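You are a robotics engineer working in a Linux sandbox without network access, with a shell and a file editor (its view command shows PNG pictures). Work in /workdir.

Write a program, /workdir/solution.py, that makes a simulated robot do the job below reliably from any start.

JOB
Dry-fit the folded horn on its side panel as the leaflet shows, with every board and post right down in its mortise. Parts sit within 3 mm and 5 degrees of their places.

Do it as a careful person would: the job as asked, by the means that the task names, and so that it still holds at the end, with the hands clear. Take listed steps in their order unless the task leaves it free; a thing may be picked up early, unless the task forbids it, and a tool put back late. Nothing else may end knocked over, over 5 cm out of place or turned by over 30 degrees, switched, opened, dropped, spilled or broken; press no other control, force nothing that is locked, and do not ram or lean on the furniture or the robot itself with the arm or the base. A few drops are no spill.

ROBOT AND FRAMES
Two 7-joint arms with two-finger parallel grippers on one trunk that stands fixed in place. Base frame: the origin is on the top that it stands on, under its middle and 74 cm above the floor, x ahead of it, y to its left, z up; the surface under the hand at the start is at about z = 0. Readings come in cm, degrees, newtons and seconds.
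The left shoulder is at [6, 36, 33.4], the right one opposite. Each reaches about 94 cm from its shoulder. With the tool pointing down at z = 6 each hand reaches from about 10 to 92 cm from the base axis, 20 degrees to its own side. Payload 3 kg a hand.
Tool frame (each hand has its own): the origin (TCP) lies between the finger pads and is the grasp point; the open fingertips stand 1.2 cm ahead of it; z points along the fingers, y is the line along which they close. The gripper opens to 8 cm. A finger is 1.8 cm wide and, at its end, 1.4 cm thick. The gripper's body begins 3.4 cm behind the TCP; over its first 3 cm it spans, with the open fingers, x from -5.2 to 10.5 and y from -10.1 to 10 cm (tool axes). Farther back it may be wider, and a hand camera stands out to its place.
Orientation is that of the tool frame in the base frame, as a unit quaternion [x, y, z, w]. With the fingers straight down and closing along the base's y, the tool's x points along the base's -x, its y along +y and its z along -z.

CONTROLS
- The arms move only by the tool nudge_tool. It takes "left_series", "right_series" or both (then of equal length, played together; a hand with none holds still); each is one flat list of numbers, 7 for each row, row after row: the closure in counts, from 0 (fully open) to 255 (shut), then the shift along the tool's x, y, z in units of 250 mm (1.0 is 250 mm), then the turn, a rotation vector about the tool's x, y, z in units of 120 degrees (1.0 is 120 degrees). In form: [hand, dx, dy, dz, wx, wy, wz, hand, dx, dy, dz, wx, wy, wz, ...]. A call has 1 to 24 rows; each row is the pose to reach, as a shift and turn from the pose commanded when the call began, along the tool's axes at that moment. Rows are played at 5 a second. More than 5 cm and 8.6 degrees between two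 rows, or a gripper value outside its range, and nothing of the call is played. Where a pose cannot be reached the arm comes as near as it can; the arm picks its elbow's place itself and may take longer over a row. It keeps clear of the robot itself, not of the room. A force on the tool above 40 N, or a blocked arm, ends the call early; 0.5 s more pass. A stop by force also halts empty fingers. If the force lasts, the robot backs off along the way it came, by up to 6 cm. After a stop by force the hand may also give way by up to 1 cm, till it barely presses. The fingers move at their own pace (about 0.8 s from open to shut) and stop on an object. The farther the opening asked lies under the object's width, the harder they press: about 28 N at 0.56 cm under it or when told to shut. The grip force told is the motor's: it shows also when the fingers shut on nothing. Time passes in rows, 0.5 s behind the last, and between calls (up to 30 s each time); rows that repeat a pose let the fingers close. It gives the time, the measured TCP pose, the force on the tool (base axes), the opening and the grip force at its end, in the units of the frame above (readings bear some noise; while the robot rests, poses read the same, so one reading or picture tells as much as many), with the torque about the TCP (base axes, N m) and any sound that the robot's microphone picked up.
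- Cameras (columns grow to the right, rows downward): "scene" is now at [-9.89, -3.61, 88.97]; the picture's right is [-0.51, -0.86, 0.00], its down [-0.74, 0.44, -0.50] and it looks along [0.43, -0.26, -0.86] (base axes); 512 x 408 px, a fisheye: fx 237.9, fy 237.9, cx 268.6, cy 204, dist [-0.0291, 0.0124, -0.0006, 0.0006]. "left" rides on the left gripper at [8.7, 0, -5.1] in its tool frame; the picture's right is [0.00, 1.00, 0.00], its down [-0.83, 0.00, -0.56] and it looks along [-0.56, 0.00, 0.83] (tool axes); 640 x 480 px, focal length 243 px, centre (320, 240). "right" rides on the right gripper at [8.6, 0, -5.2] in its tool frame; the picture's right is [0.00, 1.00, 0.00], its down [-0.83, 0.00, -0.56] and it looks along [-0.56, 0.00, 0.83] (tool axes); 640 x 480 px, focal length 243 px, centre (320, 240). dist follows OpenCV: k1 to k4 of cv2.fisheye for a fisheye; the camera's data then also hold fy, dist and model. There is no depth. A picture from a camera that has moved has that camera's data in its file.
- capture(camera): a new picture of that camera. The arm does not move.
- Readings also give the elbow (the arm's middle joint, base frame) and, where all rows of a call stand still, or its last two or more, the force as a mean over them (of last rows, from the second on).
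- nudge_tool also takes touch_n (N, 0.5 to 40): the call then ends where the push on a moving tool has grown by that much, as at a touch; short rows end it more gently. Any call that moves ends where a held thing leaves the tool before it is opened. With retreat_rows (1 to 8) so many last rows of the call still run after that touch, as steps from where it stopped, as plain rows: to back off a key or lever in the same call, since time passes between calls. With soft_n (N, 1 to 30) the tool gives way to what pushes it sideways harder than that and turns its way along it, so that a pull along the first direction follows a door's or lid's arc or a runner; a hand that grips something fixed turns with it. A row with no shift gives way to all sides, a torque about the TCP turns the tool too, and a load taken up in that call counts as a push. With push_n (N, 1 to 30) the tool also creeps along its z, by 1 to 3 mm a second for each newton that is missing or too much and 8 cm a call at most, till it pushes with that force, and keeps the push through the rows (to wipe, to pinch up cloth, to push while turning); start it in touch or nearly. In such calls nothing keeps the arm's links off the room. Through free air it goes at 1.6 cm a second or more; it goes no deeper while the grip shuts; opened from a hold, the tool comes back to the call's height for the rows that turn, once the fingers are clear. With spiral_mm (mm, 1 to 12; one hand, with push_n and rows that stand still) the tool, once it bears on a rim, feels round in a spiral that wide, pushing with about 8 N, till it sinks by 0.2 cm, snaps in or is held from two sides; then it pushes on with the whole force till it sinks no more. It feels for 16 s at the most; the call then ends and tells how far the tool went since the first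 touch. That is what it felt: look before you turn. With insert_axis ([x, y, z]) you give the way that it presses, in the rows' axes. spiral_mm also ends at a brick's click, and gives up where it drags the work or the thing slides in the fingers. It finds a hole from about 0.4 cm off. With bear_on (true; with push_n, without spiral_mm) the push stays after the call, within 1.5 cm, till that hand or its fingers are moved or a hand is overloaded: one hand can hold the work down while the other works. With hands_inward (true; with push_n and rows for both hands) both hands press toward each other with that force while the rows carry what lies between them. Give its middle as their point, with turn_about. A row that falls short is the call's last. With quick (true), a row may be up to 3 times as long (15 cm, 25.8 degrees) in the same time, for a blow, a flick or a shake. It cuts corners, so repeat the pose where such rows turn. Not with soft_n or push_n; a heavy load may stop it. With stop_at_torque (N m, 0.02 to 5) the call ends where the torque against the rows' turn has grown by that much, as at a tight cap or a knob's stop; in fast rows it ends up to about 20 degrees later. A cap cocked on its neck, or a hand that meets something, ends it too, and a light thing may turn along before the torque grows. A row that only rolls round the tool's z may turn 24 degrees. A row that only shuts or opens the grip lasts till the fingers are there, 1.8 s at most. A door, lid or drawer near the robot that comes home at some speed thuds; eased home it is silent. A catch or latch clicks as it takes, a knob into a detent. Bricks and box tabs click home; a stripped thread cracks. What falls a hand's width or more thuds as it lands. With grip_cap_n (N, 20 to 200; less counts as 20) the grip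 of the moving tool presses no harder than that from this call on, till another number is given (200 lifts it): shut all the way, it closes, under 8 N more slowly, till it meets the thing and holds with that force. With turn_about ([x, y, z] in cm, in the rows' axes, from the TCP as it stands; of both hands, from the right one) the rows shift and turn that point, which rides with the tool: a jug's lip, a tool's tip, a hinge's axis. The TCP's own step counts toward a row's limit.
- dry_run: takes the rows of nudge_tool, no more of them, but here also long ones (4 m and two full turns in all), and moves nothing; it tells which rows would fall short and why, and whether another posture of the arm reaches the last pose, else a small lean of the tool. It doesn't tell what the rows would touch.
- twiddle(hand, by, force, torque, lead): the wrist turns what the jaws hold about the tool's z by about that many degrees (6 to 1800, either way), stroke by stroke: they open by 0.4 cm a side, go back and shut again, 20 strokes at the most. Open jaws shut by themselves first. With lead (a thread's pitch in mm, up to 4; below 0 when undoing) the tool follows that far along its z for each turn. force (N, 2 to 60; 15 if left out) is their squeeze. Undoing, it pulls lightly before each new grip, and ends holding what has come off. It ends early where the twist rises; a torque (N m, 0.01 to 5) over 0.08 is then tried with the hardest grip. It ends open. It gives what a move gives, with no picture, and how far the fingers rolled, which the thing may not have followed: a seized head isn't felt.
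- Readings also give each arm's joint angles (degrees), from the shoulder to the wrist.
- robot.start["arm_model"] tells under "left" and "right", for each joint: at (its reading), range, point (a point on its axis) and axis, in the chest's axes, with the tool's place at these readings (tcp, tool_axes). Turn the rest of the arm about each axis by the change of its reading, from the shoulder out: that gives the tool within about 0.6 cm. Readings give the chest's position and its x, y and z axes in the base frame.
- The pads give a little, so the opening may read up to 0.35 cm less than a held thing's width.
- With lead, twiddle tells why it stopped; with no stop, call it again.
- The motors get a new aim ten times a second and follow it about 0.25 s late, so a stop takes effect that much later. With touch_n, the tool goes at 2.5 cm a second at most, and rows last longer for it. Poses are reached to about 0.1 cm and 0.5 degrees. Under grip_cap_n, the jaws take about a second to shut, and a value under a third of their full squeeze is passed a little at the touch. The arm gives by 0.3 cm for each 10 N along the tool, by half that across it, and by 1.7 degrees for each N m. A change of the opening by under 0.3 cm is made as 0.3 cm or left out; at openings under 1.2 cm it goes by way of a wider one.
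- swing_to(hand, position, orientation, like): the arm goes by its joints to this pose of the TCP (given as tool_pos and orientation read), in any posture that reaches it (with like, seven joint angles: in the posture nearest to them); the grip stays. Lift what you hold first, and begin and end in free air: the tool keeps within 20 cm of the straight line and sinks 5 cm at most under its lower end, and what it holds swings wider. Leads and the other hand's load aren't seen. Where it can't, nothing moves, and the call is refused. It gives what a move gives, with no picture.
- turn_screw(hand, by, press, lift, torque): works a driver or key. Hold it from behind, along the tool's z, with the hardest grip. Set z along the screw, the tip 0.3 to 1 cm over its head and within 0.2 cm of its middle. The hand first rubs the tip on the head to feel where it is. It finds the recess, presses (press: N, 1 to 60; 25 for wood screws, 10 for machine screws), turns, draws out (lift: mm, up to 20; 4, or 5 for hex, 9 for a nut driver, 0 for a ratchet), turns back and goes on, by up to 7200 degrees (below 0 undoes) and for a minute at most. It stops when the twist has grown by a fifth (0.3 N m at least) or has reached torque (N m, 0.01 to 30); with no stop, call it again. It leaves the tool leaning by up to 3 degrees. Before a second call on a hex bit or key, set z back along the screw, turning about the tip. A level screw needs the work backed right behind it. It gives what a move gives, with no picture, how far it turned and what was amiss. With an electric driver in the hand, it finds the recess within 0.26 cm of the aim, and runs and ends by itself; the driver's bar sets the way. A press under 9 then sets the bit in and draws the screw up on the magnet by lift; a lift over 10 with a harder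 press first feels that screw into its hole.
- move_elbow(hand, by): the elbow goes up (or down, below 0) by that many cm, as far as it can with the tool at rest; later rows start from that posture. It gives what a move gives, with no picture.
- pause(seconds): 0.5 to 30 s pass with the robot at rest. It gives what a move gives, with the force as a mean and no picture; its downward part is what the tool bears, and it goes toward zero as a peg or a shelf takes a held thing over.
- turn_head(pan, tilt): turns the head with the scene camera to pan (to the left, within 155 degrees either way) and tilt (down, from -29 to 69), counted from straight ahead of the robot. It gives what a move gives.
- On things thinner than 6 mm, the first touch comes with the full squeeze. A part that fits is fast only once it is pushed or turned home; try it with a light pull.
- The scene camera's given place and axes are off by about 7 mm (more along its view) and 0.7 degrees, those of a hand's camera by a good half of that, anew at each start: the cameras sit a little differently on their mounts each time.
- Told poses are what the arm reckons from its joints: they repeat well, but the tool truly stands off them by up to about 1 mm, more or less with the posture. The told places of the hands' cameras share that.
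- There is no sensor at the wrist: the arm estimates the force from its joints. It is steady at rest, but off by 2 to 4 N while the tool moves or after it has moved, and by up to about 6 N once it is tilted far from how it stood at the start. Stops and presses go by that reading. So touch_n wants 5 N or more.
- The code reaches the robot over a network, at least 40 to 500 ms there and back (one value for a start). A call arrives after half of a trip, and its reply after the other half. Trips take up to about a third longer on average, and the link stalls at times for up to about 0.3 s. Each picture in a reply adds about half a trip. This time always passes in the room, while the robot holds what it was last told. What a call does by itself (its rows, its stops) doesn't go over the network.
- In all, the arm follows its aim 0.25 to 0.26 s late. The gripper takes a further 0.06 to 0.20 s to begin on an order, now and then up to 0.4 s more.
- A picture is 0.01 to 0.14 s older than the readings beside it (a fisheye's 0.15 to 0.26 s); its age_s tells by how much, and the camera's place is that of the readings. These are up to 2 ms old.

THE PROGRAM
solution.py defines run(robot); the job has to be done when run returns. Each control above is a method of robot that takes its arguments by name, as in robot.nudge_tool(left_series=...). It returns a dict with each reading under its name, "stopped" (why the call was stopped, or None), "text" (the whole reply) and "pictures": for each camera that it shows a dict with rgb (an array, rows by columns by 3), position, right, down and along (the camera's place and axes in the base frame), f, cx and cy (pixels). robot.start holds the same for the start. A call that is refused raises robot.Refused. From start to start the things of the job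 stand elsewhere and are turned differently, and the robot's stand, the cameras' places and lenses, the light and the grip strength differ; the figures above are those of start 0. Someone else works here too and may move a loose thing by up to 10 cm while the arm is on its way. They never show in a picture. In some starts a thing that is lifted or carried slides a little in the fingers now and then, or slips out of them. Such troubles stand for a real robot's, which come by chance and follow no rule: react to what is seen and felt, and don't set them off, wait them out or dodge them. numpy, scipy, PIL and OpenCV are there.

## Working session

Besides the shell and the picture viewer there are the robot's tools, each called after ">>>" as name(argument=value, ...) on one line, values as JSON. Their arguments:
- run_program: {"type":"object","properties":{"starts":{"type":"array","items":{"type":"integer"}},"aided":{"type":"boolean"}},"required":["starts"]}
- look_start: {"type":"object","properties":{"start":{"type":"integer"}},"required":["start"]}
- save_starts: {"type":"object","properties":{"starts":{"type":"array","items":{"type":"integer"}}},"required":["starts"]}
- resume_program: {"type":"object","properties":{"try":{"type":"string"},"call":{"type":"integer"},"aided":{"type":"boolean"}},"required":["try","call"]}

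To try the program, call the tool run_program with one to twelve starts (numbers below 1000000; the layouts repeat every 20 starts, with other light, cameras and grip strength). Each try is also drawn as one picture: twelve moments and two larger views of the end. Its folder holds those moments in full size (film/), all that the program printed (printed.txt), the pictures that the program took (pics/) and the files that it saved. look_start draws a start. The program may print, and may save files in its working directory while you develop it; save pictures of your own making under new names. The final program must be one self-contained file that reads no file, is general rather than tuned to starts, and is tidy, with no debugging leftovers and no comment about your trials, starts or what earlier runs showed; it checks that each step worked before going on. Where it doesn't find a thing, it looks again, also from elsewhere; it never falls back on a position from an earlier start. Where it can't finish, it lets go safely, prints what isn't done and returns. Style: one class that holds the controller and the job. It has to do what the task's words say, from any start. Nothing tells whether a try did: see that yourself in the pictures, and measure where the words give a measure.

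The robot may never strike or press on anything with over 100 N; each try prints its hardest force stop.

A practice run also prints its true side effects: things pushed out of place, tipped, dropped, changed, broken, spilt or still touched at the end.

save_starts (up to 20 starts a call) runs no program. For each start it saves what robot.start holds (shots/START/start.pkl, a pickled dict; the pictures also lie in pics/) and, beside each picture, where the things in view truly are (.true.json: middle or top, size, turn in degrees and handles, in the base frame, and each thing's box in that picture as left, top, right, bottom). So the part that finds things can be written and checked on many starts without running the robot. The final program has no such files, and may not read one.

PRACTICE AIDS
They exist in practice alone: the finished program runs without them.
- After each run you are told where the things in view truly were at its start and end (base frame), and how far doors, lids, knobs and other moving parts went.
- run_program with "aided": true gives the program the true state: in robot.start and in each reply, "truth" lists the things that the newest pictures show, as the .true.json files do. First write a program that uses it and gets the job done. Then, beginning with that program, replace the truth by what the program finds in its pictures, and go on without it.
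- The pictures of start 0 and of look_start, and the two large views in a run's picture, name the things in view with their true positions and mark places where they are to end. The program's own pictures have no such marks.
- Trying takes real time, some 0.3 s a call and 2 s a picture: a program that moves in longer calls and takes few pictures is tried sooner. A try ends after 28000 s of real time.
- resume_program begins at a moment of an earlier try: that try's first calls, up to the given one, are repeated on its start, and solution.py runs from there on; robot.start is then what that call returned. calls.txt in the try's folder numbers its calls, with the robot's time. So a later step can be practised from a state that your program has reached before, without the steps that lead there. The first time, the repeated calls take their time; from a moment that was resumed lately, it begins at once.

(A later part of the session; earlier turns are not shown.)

View /workdir/pics/m_right.png

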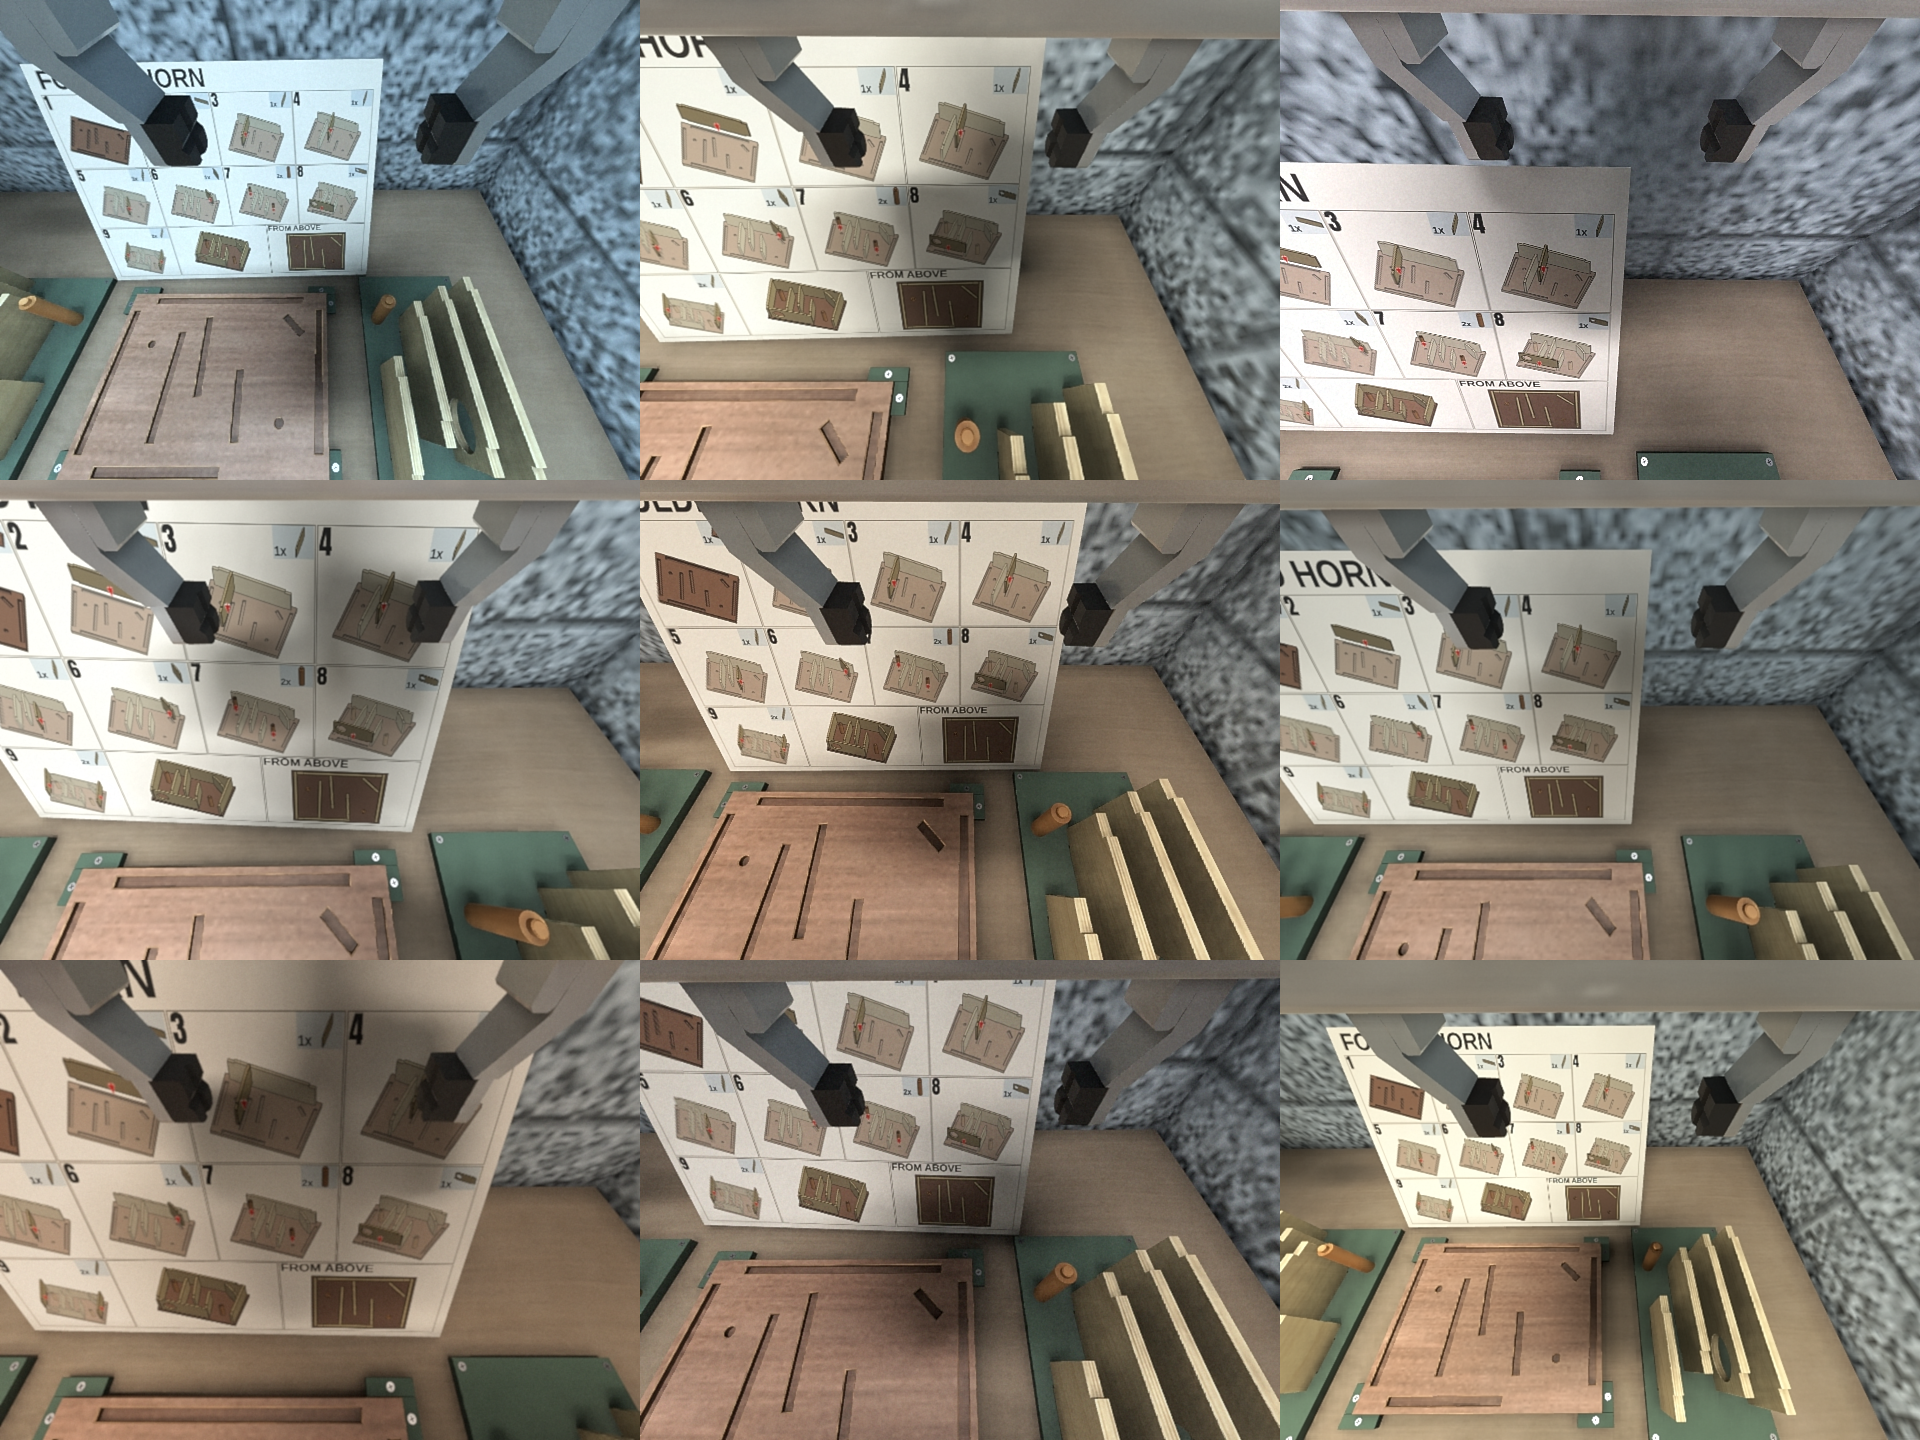

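View /workdir/pics/m_scene.png

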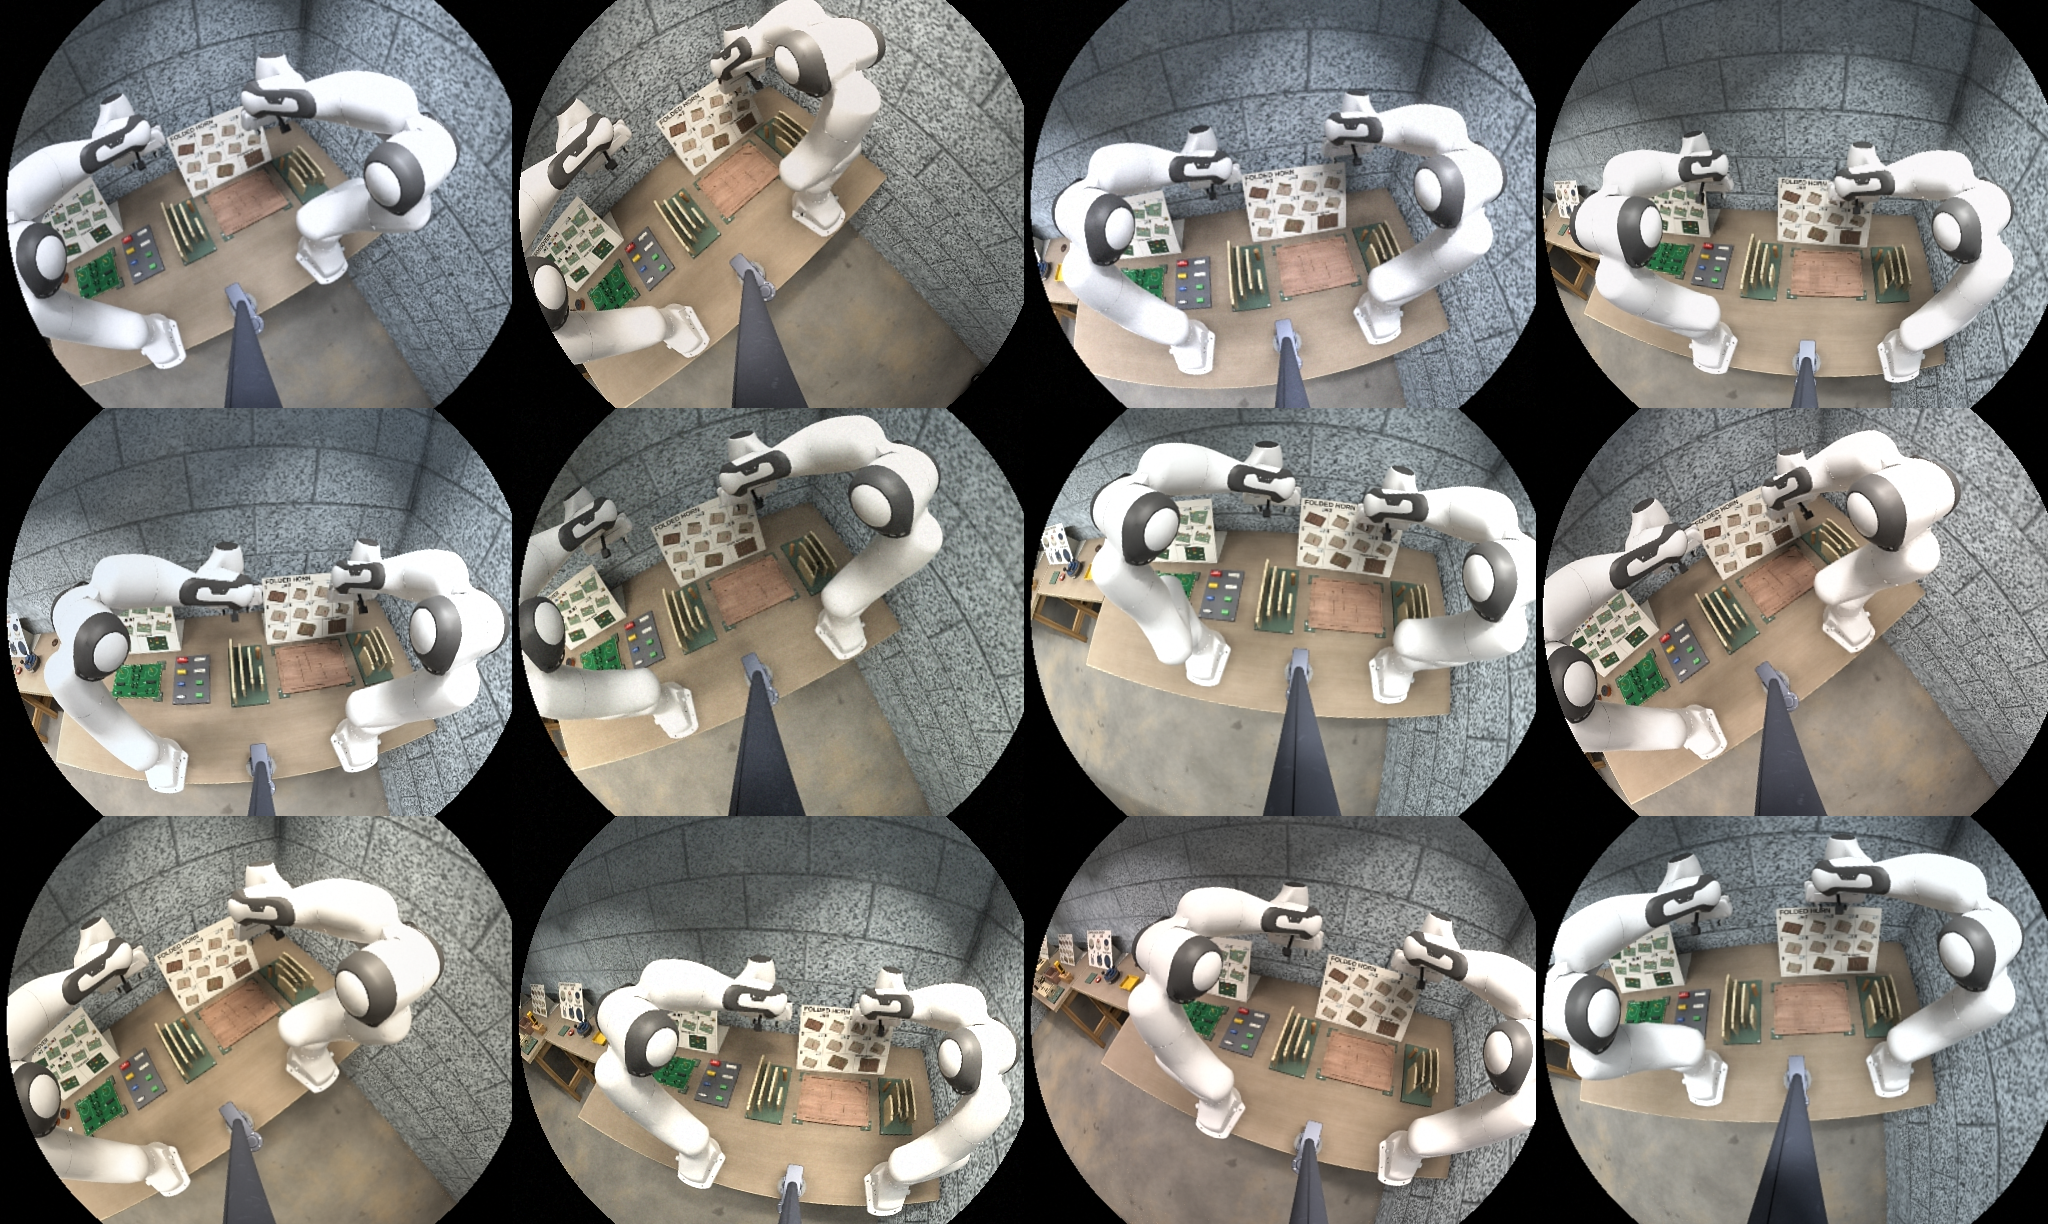

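```bash
mkdir -p /workdir/dev; cd /workdir; cat > dev/lib0.py <<'EOF'
import numpy as np, pickle
from scipy.spatial.transform import Rotation as Rot
DOWN = np.diag([-1.0, 1.0, -1.0])
def rz(d): return Rot.from_euler('z', d, degrees=True).as_matrix()
def ry(d): return Rot.from_euler('y', d, degrees=True).as_matrix()
def rx(d): return Rot.from_euler('x', d, degrees=True).as_matrix()
class B:
    def __init__(s, robot):
        s.r = robot; s.last = robot.start; s.grip = {'left':0,'right':0}; s.cmd={}
        for h in ('left','right'): s.sync(h)
        s.log=[]
    def pose(s,h):
        return np.array(s.last[h+'_tool_pos'],float), Rot.from_quat(s.last[h+'_orientation']).as_matrix()
    def sync(s,h): s.cmd[h]=s.pose(h)
    def rows(s,h,poses,grips):
        p0,R0=s.cmd[h]; out=[]
        for (p,R),g in zip(poses,grips):
            out+= [float(g)]+list(R0.T@(p-p0)/25.0)+list(Rot.from_matrix(R0.T@R).as_rotvec(degrees=True)/120.)
        return [float(v) for v in out]
    def move(s,h,p=None,R=None,g=None,step=4.0,turn=7.0,hold=0,**kw):
        p0,R0=s.cmd[h]
        p=p0 if p is None else np.array(p,float); R=R0 if R is None else R
        if g is not None: s.grip[h]=g
        w=Rot.from_matrix(R0.T@R).as_rotvec(degrees=True)
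        n=max(1,int(np.ceil(np.linalg.norm(p-p0)/step)),int(np.ceil(np.linalg.norm(w)/turn)))
        poses=[(p0+(p-p0)*k/n,R0@Rot.from_rotvec(w*k/n,degrees=True).as_matrix()) for k in range(1,n+1)]
        poses+= [poses[-1]]*hold
        while poses:
            c,poses=poses[:24],poses[24:]
            s.last=s.r.nudge_tool(**{h+'_series':s.rows(h,c,[s.grip[h]]*len(c))},**kw)
            if s.last['stopped']:
                print('stopped',s.last['stopped']); s.sync(h); break
            s.cmd[h]=c[-1]
        return s.last
    def snap(s,h,name):
        r=s.r.capture(camera=h); s.last=r
        pickle.dump(r,open(name+'.pkl','wb'))
        return r['pictures'][h]
    def show(s,h,tag=''):
        L=s.last
        p,R=s.pose(h)
        print(tag,'t',L['t'],'p',p,'err',np.round(p-s.cmd[h][0],2),'rerr',np.round(Rot.from_matrix(R@s.cmd[h][1].T).as_rotvec(degrees=True),2),'F',L[h+'_wrist_force'],'M',L[h+'_moment'],'w',L[h+'_width'],'gf',L[h+'_grasp_force'],'J',L[h+'_joint angles'])
EOF
cat > dev/exp1.py <<'EOF'
def run(robot):
    b=B(robot); h='right'
    P=np.array([39,-22,0.])
    r=b.move(h,[40,-30,36]); print(r['text']); print(r.keys(), r['pictures'].keys())
    k=0
    def view(c,pitch,yaw=0):
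        nonlocal k
        R=rz(yaw)@ry(-pitch)@DOWN
        p=np.array(c)-R@np.array([8.6,0,-5.2])
        b.move(h,p,R,hold=1); b.show(h,str(k)); b.snap(h,f'v{k:02d}'); k+=1
    view([36,-22,30],0)
    view([40,-12,27],10)
    view([40,-23,27],10)
    view([40,-33,27],10)
    view([40,-33,20],10)
    view([40,-22,20],10)
    view([40,-12,20],10)
    view([36,-22,26],-25)
    view([36,-22,18],-25)
    view([36,-46,26],-25)
    view([36,2,26],-25)
    view([39,-22,26],0)
    view([39,-16,24],0,60)
    view([39,-12,20],0,90)
    view([39,-22,26],0,0)
    view([39,-28,20],0,-90)
EOF
cat dev/lib0.py dev/exp1.py > solution.py
```

```text
(no output)
```

>>> run_program(starts=[0], aided=true)

```text
start 0: the program ran to its end; ended at 33 s after 33 calls; force stops 0; side effects: none; picture: runs/003_start0/film.png
truly, at the start (base frame, cm): spine board middle [39.0, 11.4, 5.0], turned 0.0 degrees; long divider middle [39.0, 4.2, 5.0], turned 0.0 degrees; medium divider middle [39.0, -48.2, 5.0], turned 0.0 degrees; short divider middle [34.0, -44.6, 5.0], turned 0.0 degrees; deflector board middle [34.0, 0.6, 5.0], turned 0.0 degrees; baffle board middle [39.0, -51.8, 5.0], turned 0.0 degrees; end board middle [39.0, 7.8, 5.0], turned 0.0 degrees; end board middle [39.0, -55.4, 5.0], turned 0.0 degrees; beech brace post middle [46.0, 0.6, 5.0], turned 90.0 degrees; beech brace post middle [46.0, -44.6, 5.0], turned 90.0 degrees; leaflet middle [62.9, -22.7, 13.3], turned -89.0 degrees; ceramic resistor middle [47.5, 26.0, 1.5], turned -90.0 degrees; mortised side panel middle [39.0, -22.0, 0.8], turned -90.0 degrees; ceramic resistor middle [41.8, 26.0, 1.5], turned -90.0 degrees; terminal plug middle [36.1, 26.0, 1.7], turned -90.0 degrees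; red capacitor middle [47.6, 34.0, 2.5], turned -90.0 degrees
truly, at the end (base frame, cm): spine board middle [39.0, 11.4, 5.0], turned 0.0 degrees; long divider middle [39.0, 4.2, 5.0], turned 0.0 degrees; medium divider middle [39.0, -48.2, 5.0], turned 0.0 degrees; short divider middle [34.0, -44.6, 5.0], turned 0.0 degrees; deflector board middle [34.0, 0.6, 5.0], turned 0.0 degrees; baffle board middle [39.0, -51.8, 5.0], turned 0.0 degrees; end board middle [39.0, 7.8, 5.0], turned 0.0 degrees; end board middle [39.0, -55.4, 5.0], turned 0.0 degrees; beech brace post middle [46.0, 0.6, 5.0], turned 90.0 degrees; beech brace post middle [46.0, -44.6, 5.0], turned 90.0 degrees; mortised side panel middle [39.0, -22.0, 0.8], turned -90.0 degrees; leaflet middle [62.9, -22.7, 13.3], turned -89.0 degrees; ceramic resistor middle [47.5, 26.0, 1.5], turned -90.0 degrees; ceramic resistor middle [41.8, 26.0, 1.5], turned -90.0 degrees; terminal plug middle [36.1, 26.0, 1.7], turned -90.0 degrees; red capacitor middle [47.6, 34.0, 2.5], turned -90.0 degrees
 err [-0.04 -0.07 -0.03] rerr [0.09 0.02 0.24] F [1.8, 1.8, 1.5] M [-0.13, 0.19, 0.08] w 8.01 gf 0.1 J [3.7, -11.8, 13.8, 150.8, 0.0, 31.1, 17.4]
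3 t 7.0 p [ 49.34 -33.02  23.36] err [-0.03 -0.02 -0.01] rerr [0.1  0.02 0.12] F [1.0, 2.5, -0.2] M [-0.07, 0.1, -0.02] w 8.01 gf 0.0 J [-0.3, -14.7, 4.6, 154.1, 1.2, 30.6, 3.1]
4 t 8.3 p [ 49.42 -33.02  16.39] err [ 0.05 -0.02  0.02] rerr [0.09 0.13 0.24] F [2.2, 0.5, 0.9] M [0.02, 0.23, 0.12] w 8.01 gf 0.1 J [-1.1, -3.8, 5.1, 156.2, -0.8, 17.7, 4.6]
5 t 9.7 p [ 49.35 -22.01  16.36] err [-0.02 -0.01 -0.01] rerr [0.1  0.13 0.12] F [1.1, -0.8, 1.6] M [0.18, 0.03, 0.09] w 8.01 gf 0.1 J [4.4, -0.7, 13.3, 152.0, -8.3, 19.4, 25.2]
6 t 11.2 p [ 49.39 -12.03  16.35] err [ 0.02 -0.03 -0.02] rerr [0.1  0.13 0.12] F [1.6, -1.1, 0.4] M [0.2, 0.03, 0.11] w 8.01 gf 0.1 J [10.6, 5.3, 17.8, 143.7, -16.0, 23.2, 42.4]
7 t 13.1 p [ 41.55 -22.03  17.64] err [-0.05 -0.03 -0.01] rerr [ 0.09 -0.18 -0.14] F [-0.3, 1.8, 0.0] M [-0.11, 0.16, 0.23] w 8.01 gf 0.0 J [3.4, -0.3, 14.9, 142.0, 8.7, 62.3, 12.7]
8 t 14.4 p [ 41.59 -22.02   9.61] err [-0.01 -0.02 -0.04] rerr [-0.02 -0.04 -0.11] F [0.0, 0.1, 1.2] M [0.19, -0.06, 0.17] w 8.01 gf 0.1 J [3.8, 11.3, 14.4, 142.9, 6.4, 49.9, 13.4]
9 t 16.6 p [ 41.54 -46.06  17.69] err [-0.06 -0.06  0.04] rerr [-0.02 -0.18 -0.11] F [0.7, 3.0, -0.7] M [-0.2, 0.25, 0.27] w 8.01 gf 0.0 J [-12.0, -1.9, -1.4, 143.8, -6.2, 62.5, -9.2]
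10 t 19.5 p [41.56 -5.08 17.62] err [-0.04 -7.08 -0.03] rerr [-0.14 -0.04 -0.09] F [-1.1, 2.0, 0.6] M [-0.19, -0.05, 0.29] w 8.01 gf 0.0 J [14.2, 11.9, 22.2, 127.3, 11.4, 62.3, 29.8]
11 t 21.8 p [ 47.55 -29.15  20.8 ] err [-0.05 -7.15  0.  ] rerr [-0.11  0.11  0.11] F [0.0, 1.2, 0.4] M [-0.05, 0.19, 0.07] w 8.01 gf 0.0 J [1.0, -10.2, 8.6, 150.6, 2.3, 39.5, 7.6]
12 t 24.4 p [ 43.31 -15.68  18.82] err [ 0.01 -7.13  0.02] rerr [-0.06  0.1   0.26] F [3.3, 0.1, 1.6] M [0.06, 0.34, 0.13] w 8.01 gf 0.0 J [15.1, -6.9, 13.9, 150.8, 2.6, 36.1, -33.5]
13 t 26.3 p [ 38.93 -10.55  14.78] err [-0.07 -7.15 -0.02] rerr [-0.16 -0.16  0.08] F [1.4, 0.6, 2.8] M [0.12, 0.04, 0.17] w 8.01 gf 0.2 J [20.6, -1.9, 17.3, 153.3, 0.7, 28.5, -52.8]
14 t 29.8 p [ 47.6  -29.13  20.81] err [ 0.   -7.13  0.01] rerr [-0.23  0.11 -0.11] F [-1.6, 2.0, 0.6] M [-0.24, -0.12, 0.13] w 8.01 gf 0.0 J [1.2, -10.1, 8.4, 150.6, 2.0, 39.6, 8.0]
15 t 33.3 p [ 39.01 -43.74  14.78] err [ 0.01 -7.14 -0.02] rerr [-0.08  0.08 -0.16] F [0.6, 0.6, 0.9] M [0.23, 0.11, 0.11] w 8.01 gf 0.0 J [-20.0, -13.9, 7.9, 167.0, 4.1, 27.0, 74.2]
```

```bash
cd /workdir/runs/003_start0; ls . pics film | head -150; cat printed.txt | head -60; cat calls.txt | cut -c1-200 | head -40
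```

```text
.:
calls.txt
film
film.png
pics
printed.txt
solution.py
v00.pkl
v01.pkl
v02.pkl
v03.pkl
v04.pkl
v05.pkl
v06.pkl
v07.pkl
v08.pkl
v09.pkl
v10.pkl
v11.pkl
v12.pkl
v13.pkl
v14.pkl
v15.pkl

film:
00_0s.png
01_6s.png
02_6s.png
03_11s.png
04_11s.png
05_17s.png
06_17s.png
07_22s.png
08_22s.png
09_30s.png
10_30s.png
11_33s.png

pics:
000_left.json
000_left.png
000_right.json
000_right.png
000_scene.json
000_scene.png
003_right.json
003_right.png
005_right.json
005_right.png
008_right.json
008_right.png
010_right.json
010_right.png
012_right.json
012_right.png
014_right.json
014_right.png
017_right.json
017_right.png
019_right.json
019_right.png
021_right.json
021_right.png
024_right.json
024_right.png
026_right.json
026_right.png
029_right.json
029_right.png
031_right.json
031_right.png
033_right.json
033_right.png
036_right.json
036_right.png
038_right.json
038_right.png
t: 1.0
left_tool_pos: [55.27, 8.8, 31.82]
left_orientation: [0.0, 1.0, 0.0, -0.001]
left_wrist_force: [-0.1, 0.1, -0.1]
left_moment: [-0.01, 0.01, 0.0]
left_width: 8.01
left_grasp_force: 0.1
left_joint angles: [24.8, 3.3, 4.2, 116.5, -0.3, 60.2, 29.1]
left_elbow: [14.91, 31.18, 64.51]
right_tool_pos: [39.94, -30.05, 35.96]
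right_orientation: [0.0, 1.0, -0.002, 0.002]
right_wrist_force: [2.1, -0.3, 0.1]
right_moment: [0.08, 0.09, 0.13]
right_width: 8.01
right_grasp_force: 0.1
right_joint angles: [3.9, -38.4, 5.4, 150.2, 3.4, 68.0, 6.8]
right_elbow: [-7.19, -36.13, 63.29]
right joints allow a turn about the tool's z of: [170.0, -280.0]
chest position: [-0.0, 0.01, 33.4]
chest axes: [[1.0, 0.0, 0.0], [0.0, 1.0, 0.0], [0.0, 0.0, 1.0]]
head pan, tilt: [-30.6, 59.8]
dict_keys(['stopped', 'text', 't', 'left_tool_pos', 'left_orientation', 'left_wrist_force', 'left_moment', 'left_width', 'left_grasp_force', 'left_joint angles', 'left_elbow', 'right_tool_pos', 'right_orientation', 'right_wrist_force', 'right_moment', 'right_width', 'right_grasp_force', 'right_joint angles', 'right_elbow', "right joints allow a turn about the tool's z of", 'chest position', 'chest axes', 'head pan, tilt', 'truth', 'pictures']) dict_keys([])
0 t 2.6 p [ 44.55 -22.03  24.82] err [-0.05 -0.03  0.02] rerr [0. 0. 0.] F [-0.3, 1.1, 0.3] M [-0.04, 0.03, 0.0] w 8.01 gf 0.1 J [6.6, -17.3, 13.5, 150.5, 5.5, 46.5, 15.8]
1 t 4.0 p [ 49.34 -12.03  23.36] err [-0.03 -0.03 -0.01] rerr [0.1  0.13 0.12] F [-1.8, -0.5, 0.4] M [0.12, -0.15, -0.04] w 8.01 gf 0.2 J [7.3, -4.5, 22.5, 142.2, -5.7, 33.5, 34.2]
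2 t 5.5 p [ 49.33 -23.07  23.34] err [-0.04 -0.07 -0.03] rerr [0.09 0.02 0.24] F [1.8, 1.8, 1.5] M [-0.13, 0.19, 0.08] w 8.01 gf 0.1 J [3.7, -11.8, 13.8, 150.8, 0.0, 31.1, 17.4]
3 t 7.0 p [ 49.34 -33.02  23.36] err [-0.03 -0.02 -0.01] rerr [0.1  0.02 0.12] F [1.0, 2.5, -0.2] M [-0.07, 0.1, -0.02] w 8.01 gf 0.0 J [-0.3, -14.7, 4.6, 154.1, 1.2, 30.6, 3.1]
4 t 8.3 p [ 49.42 -33.02  16.39] err [ 0.05 -0.02  0.02] rerr [0.09 0.13 0.24] F [2.2, 0.5, 0.9] M [0.02, 0.23, 0.12] w 8.01 gf 0.1 J [-1.1, -3.8, 5.1, 156.2, -0.8, 17.7, 4.6]
5 t 9.7 p [ 49.35 -22.01  16.36] err [-0.02 -0.01 -0.01] rerr [0.1  0.13 0.12] F [1.1, -0.8, 1.6] M [0.18, 0.03, 0.09] w 8.01 gf 0.1 J [4.4, -0.7, 13.3, 152.0, -8.3, 19.4, 25.2]
6 t 11.2 p [ 49.39 -12.03  16.35] err [ 0.02 -0.03 -0.02] rerr [0.1  0.13 0.12] F [1.6, -1.1, 0.4] M [0.2, 0.03, 0.11] w 8.01 gf 0.1 J [10.6, 5.3, 17.8, 143.7, -16.0, 23.2, 42.4]
7 t 13.1 p [ 41.55 -22.03  17.64] err [-0.05 -0.03 -0.01] rerr [ 0.09 -0.18 -0.14] F [-0.3, 1.8, 0.0] M [-0.11, 0.16, 0.23] w 8.01 gf 0.0 J [3.4, -0.3, 14.9, 142.0, 8.7, 62.3, 12.7]
8 t 14.4 p [ 41.59 -22.02   9.61] err [-0.01 -0.02 -0.04] rerr [-0.02 -0.04 -0.11] F [0.0, 0.1, 1.2] M [0.19, -0.06, 0.17] w 8.01 gf 0.1 J [3.8, 11.3, 14.4, 142.9, 6.4, 49.9, 13.4]
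9 t 16.6 p [ 41.54 -46.06  17.69] err [-0.06 -0.06  0.04] rerr [-0.02 -0.18 -0.11] F [0.7, 3.0, -0.7] M [-0.2, 0.25, 0.27] w 8.01 gf 0.0 J [-12.0, -1.9, -1.4, 143.8, -6.2, 62.5, -9.2]
10 t 19.5 p [41.56 -5.08 17.62] err [-0.04 -7.08 -0.03] rerr [-0.14 -0.04 -0.09] F [-1.1, 2.0, 0.6] M [-0.19, -0.05, 0.29] w 8.01 gf 0.0 J [14.2, 11.9, 22.2, 127.3, 11.4, 62.3, 29.8]
11 t 21.8 p [ 47.55 -29.15  20.8 ] err [-0.05 -7.15  0.  ] rerr [-0.11  0.11  0.11] F [0.0, 1.2, 0.4] M [-0.05, 0.19, 0.07] w 8.01 gf 0.0 J [1.0, -10.2, 8.6, 150.6, 2.3, 39.5, 7.6]
12 t 24.4 p [ 43.31 -15.68  18.82] err [ 0.01 -7.13  0.02] rerr [-0.06  0.1   0.26] F [3.3, 0.1, 1.6] M [0.06, 0.34, 0.13] w 8.01 gf 0.0 J [15.1, -6.9, 13.9, 150.8, 2.6, 36.1, -33.5]
13 t 26.3 p [ 38.93 -10.55  14.78] err [-0.07 -7.15 -0.02] rerr [-0.16 -0.16  0.08] F [1.4, 0.6, 2.8] M [0.12, 0.04, 0.17] w 8.01 gf 0.2 J [20.6, -1.9, 17.3, 153.3, 0.7, 28.5, -52.8]
14 t 29.8 p [ 47.6  -29.13  20.81] err [ 0.   -7.13  0.01] rerr [-0.23  0.11 -0.11] F [-1.6, 2.0, 0.6] M [-0.24, -0.12, 0.13] w 8.01 gf 0.0 J [1.2, -10.1, 8.4, 150.6, 2.0, 39.6, 8.0]
15 t 33.3 p [ 39.01 -43.74  14.78] err [ 0.01 -7.14 -0.02] rerr [-0.08  0.08 -0.16] F [0.6, 0.6, 0.9] M [0.23, 0.11, 0.11] w 8.01 gf 0.0 J [-20.0, -13.9, 7.9, 167.0, 4.1, 27.0, 74.2]
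1 1.0 s nudge_tool
2 2.6 s nudge_tool
3 2.6 s capture
4 4.0 s nudge_tool
5 4.1 s capture
6 5.5 s nudge_tool
7 5.6 s capture
8 7.0 s nudge_tool
9 7.1 s capture
10 8.3 s nudge_tool
11 8.3 s capture
12 9.7 s nudge_tool
13 9.8 s capture
14 11.2 s nudge_tool
15 11.3 s capture
16 13.1 s nudge_tool
17 13.1 s capture
18 14.4 s nudge_tool
19 14.4 s capture
20 16.6 s nudge_tool
21 16.7 s capture
22 19.5 s nudge_tool
23 19.6 s capture
24 21.8 s nudge_tool
25 21.8 s capture
26 24.4 s nudge_tool
27 24.5 s capture
28 26.3 s nudge_tool
29 26.4 s capture
30 29.8 s nudge_tool
31 29.9 s capture
32 33.3 s nudge_tool
33 33.3 s capture
```

View /workdir/runs/003_start0/film.png

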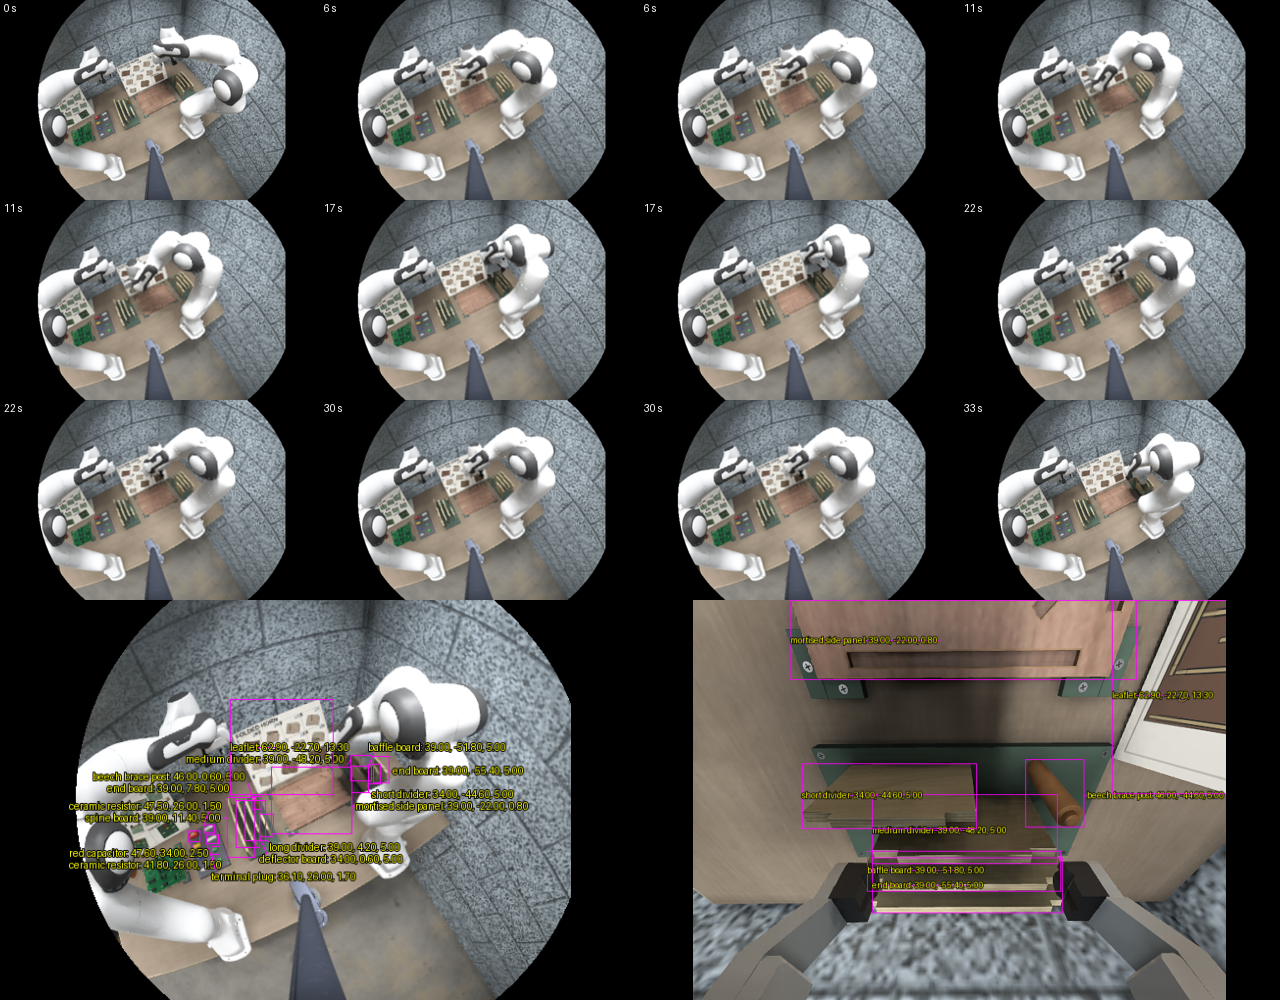

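```bash
cd /workdir; cat > dev/u.py <<'EOF'
import pickle,numpy as np,cv2
from PIL import Image
def load(run,name):
    return pickle.load(open(f'/workdir/runs/{run}/{name}.pkl','rb'))
def proj(c,P):
    d=np.asarray(P,float)-c['position']
    z=d@c['along']
    return np.stack([c['cx']+c['f']*(d@c['right'])/z,c['cy']+c['f']*(d@c['down'])/z],-1)
def plane(c,o,eu,ev,nu,nv,res):
    u,v=np.meshgrid(np.arange(nu)*res,np.arange(nv)*res)
    P=np.array(o,float)+u[...,None]*np.array(eu,float)+v[...,None]*np.array(ev,float)
    q=proj(c,P).astype(np.float32)
    return cv2.remap(c['rgb'],q[...,0],q[...,1],cv2.INTER_CUBIC)
def save(a,n): Image.fromarray(np.ascontiguousarray(a)).save('/workdir/pics/'+n+'.png')
def mont(ims,nc):
    ims=list(ims)
    while len(ims)%nc: ims.append(np.zeros_like(ims[0]))
    return np.vstack([np.hstack(ims[i:i+nc]) for i in range(0,len(ims),nc)])
EOF
cd dev; python3 -c "
from u import *
ims=[load('003_start0',f'v{k:02d}')['pictures']['right']['rgb'][::-1,::-1] for k in range(16)]
save(mont(ims[1:7],3),'a'); save(mont([ims[k] for k in (0,7,8,9,10,11,12,13,15)],3),'b')
"
```

```text
(no output)
```

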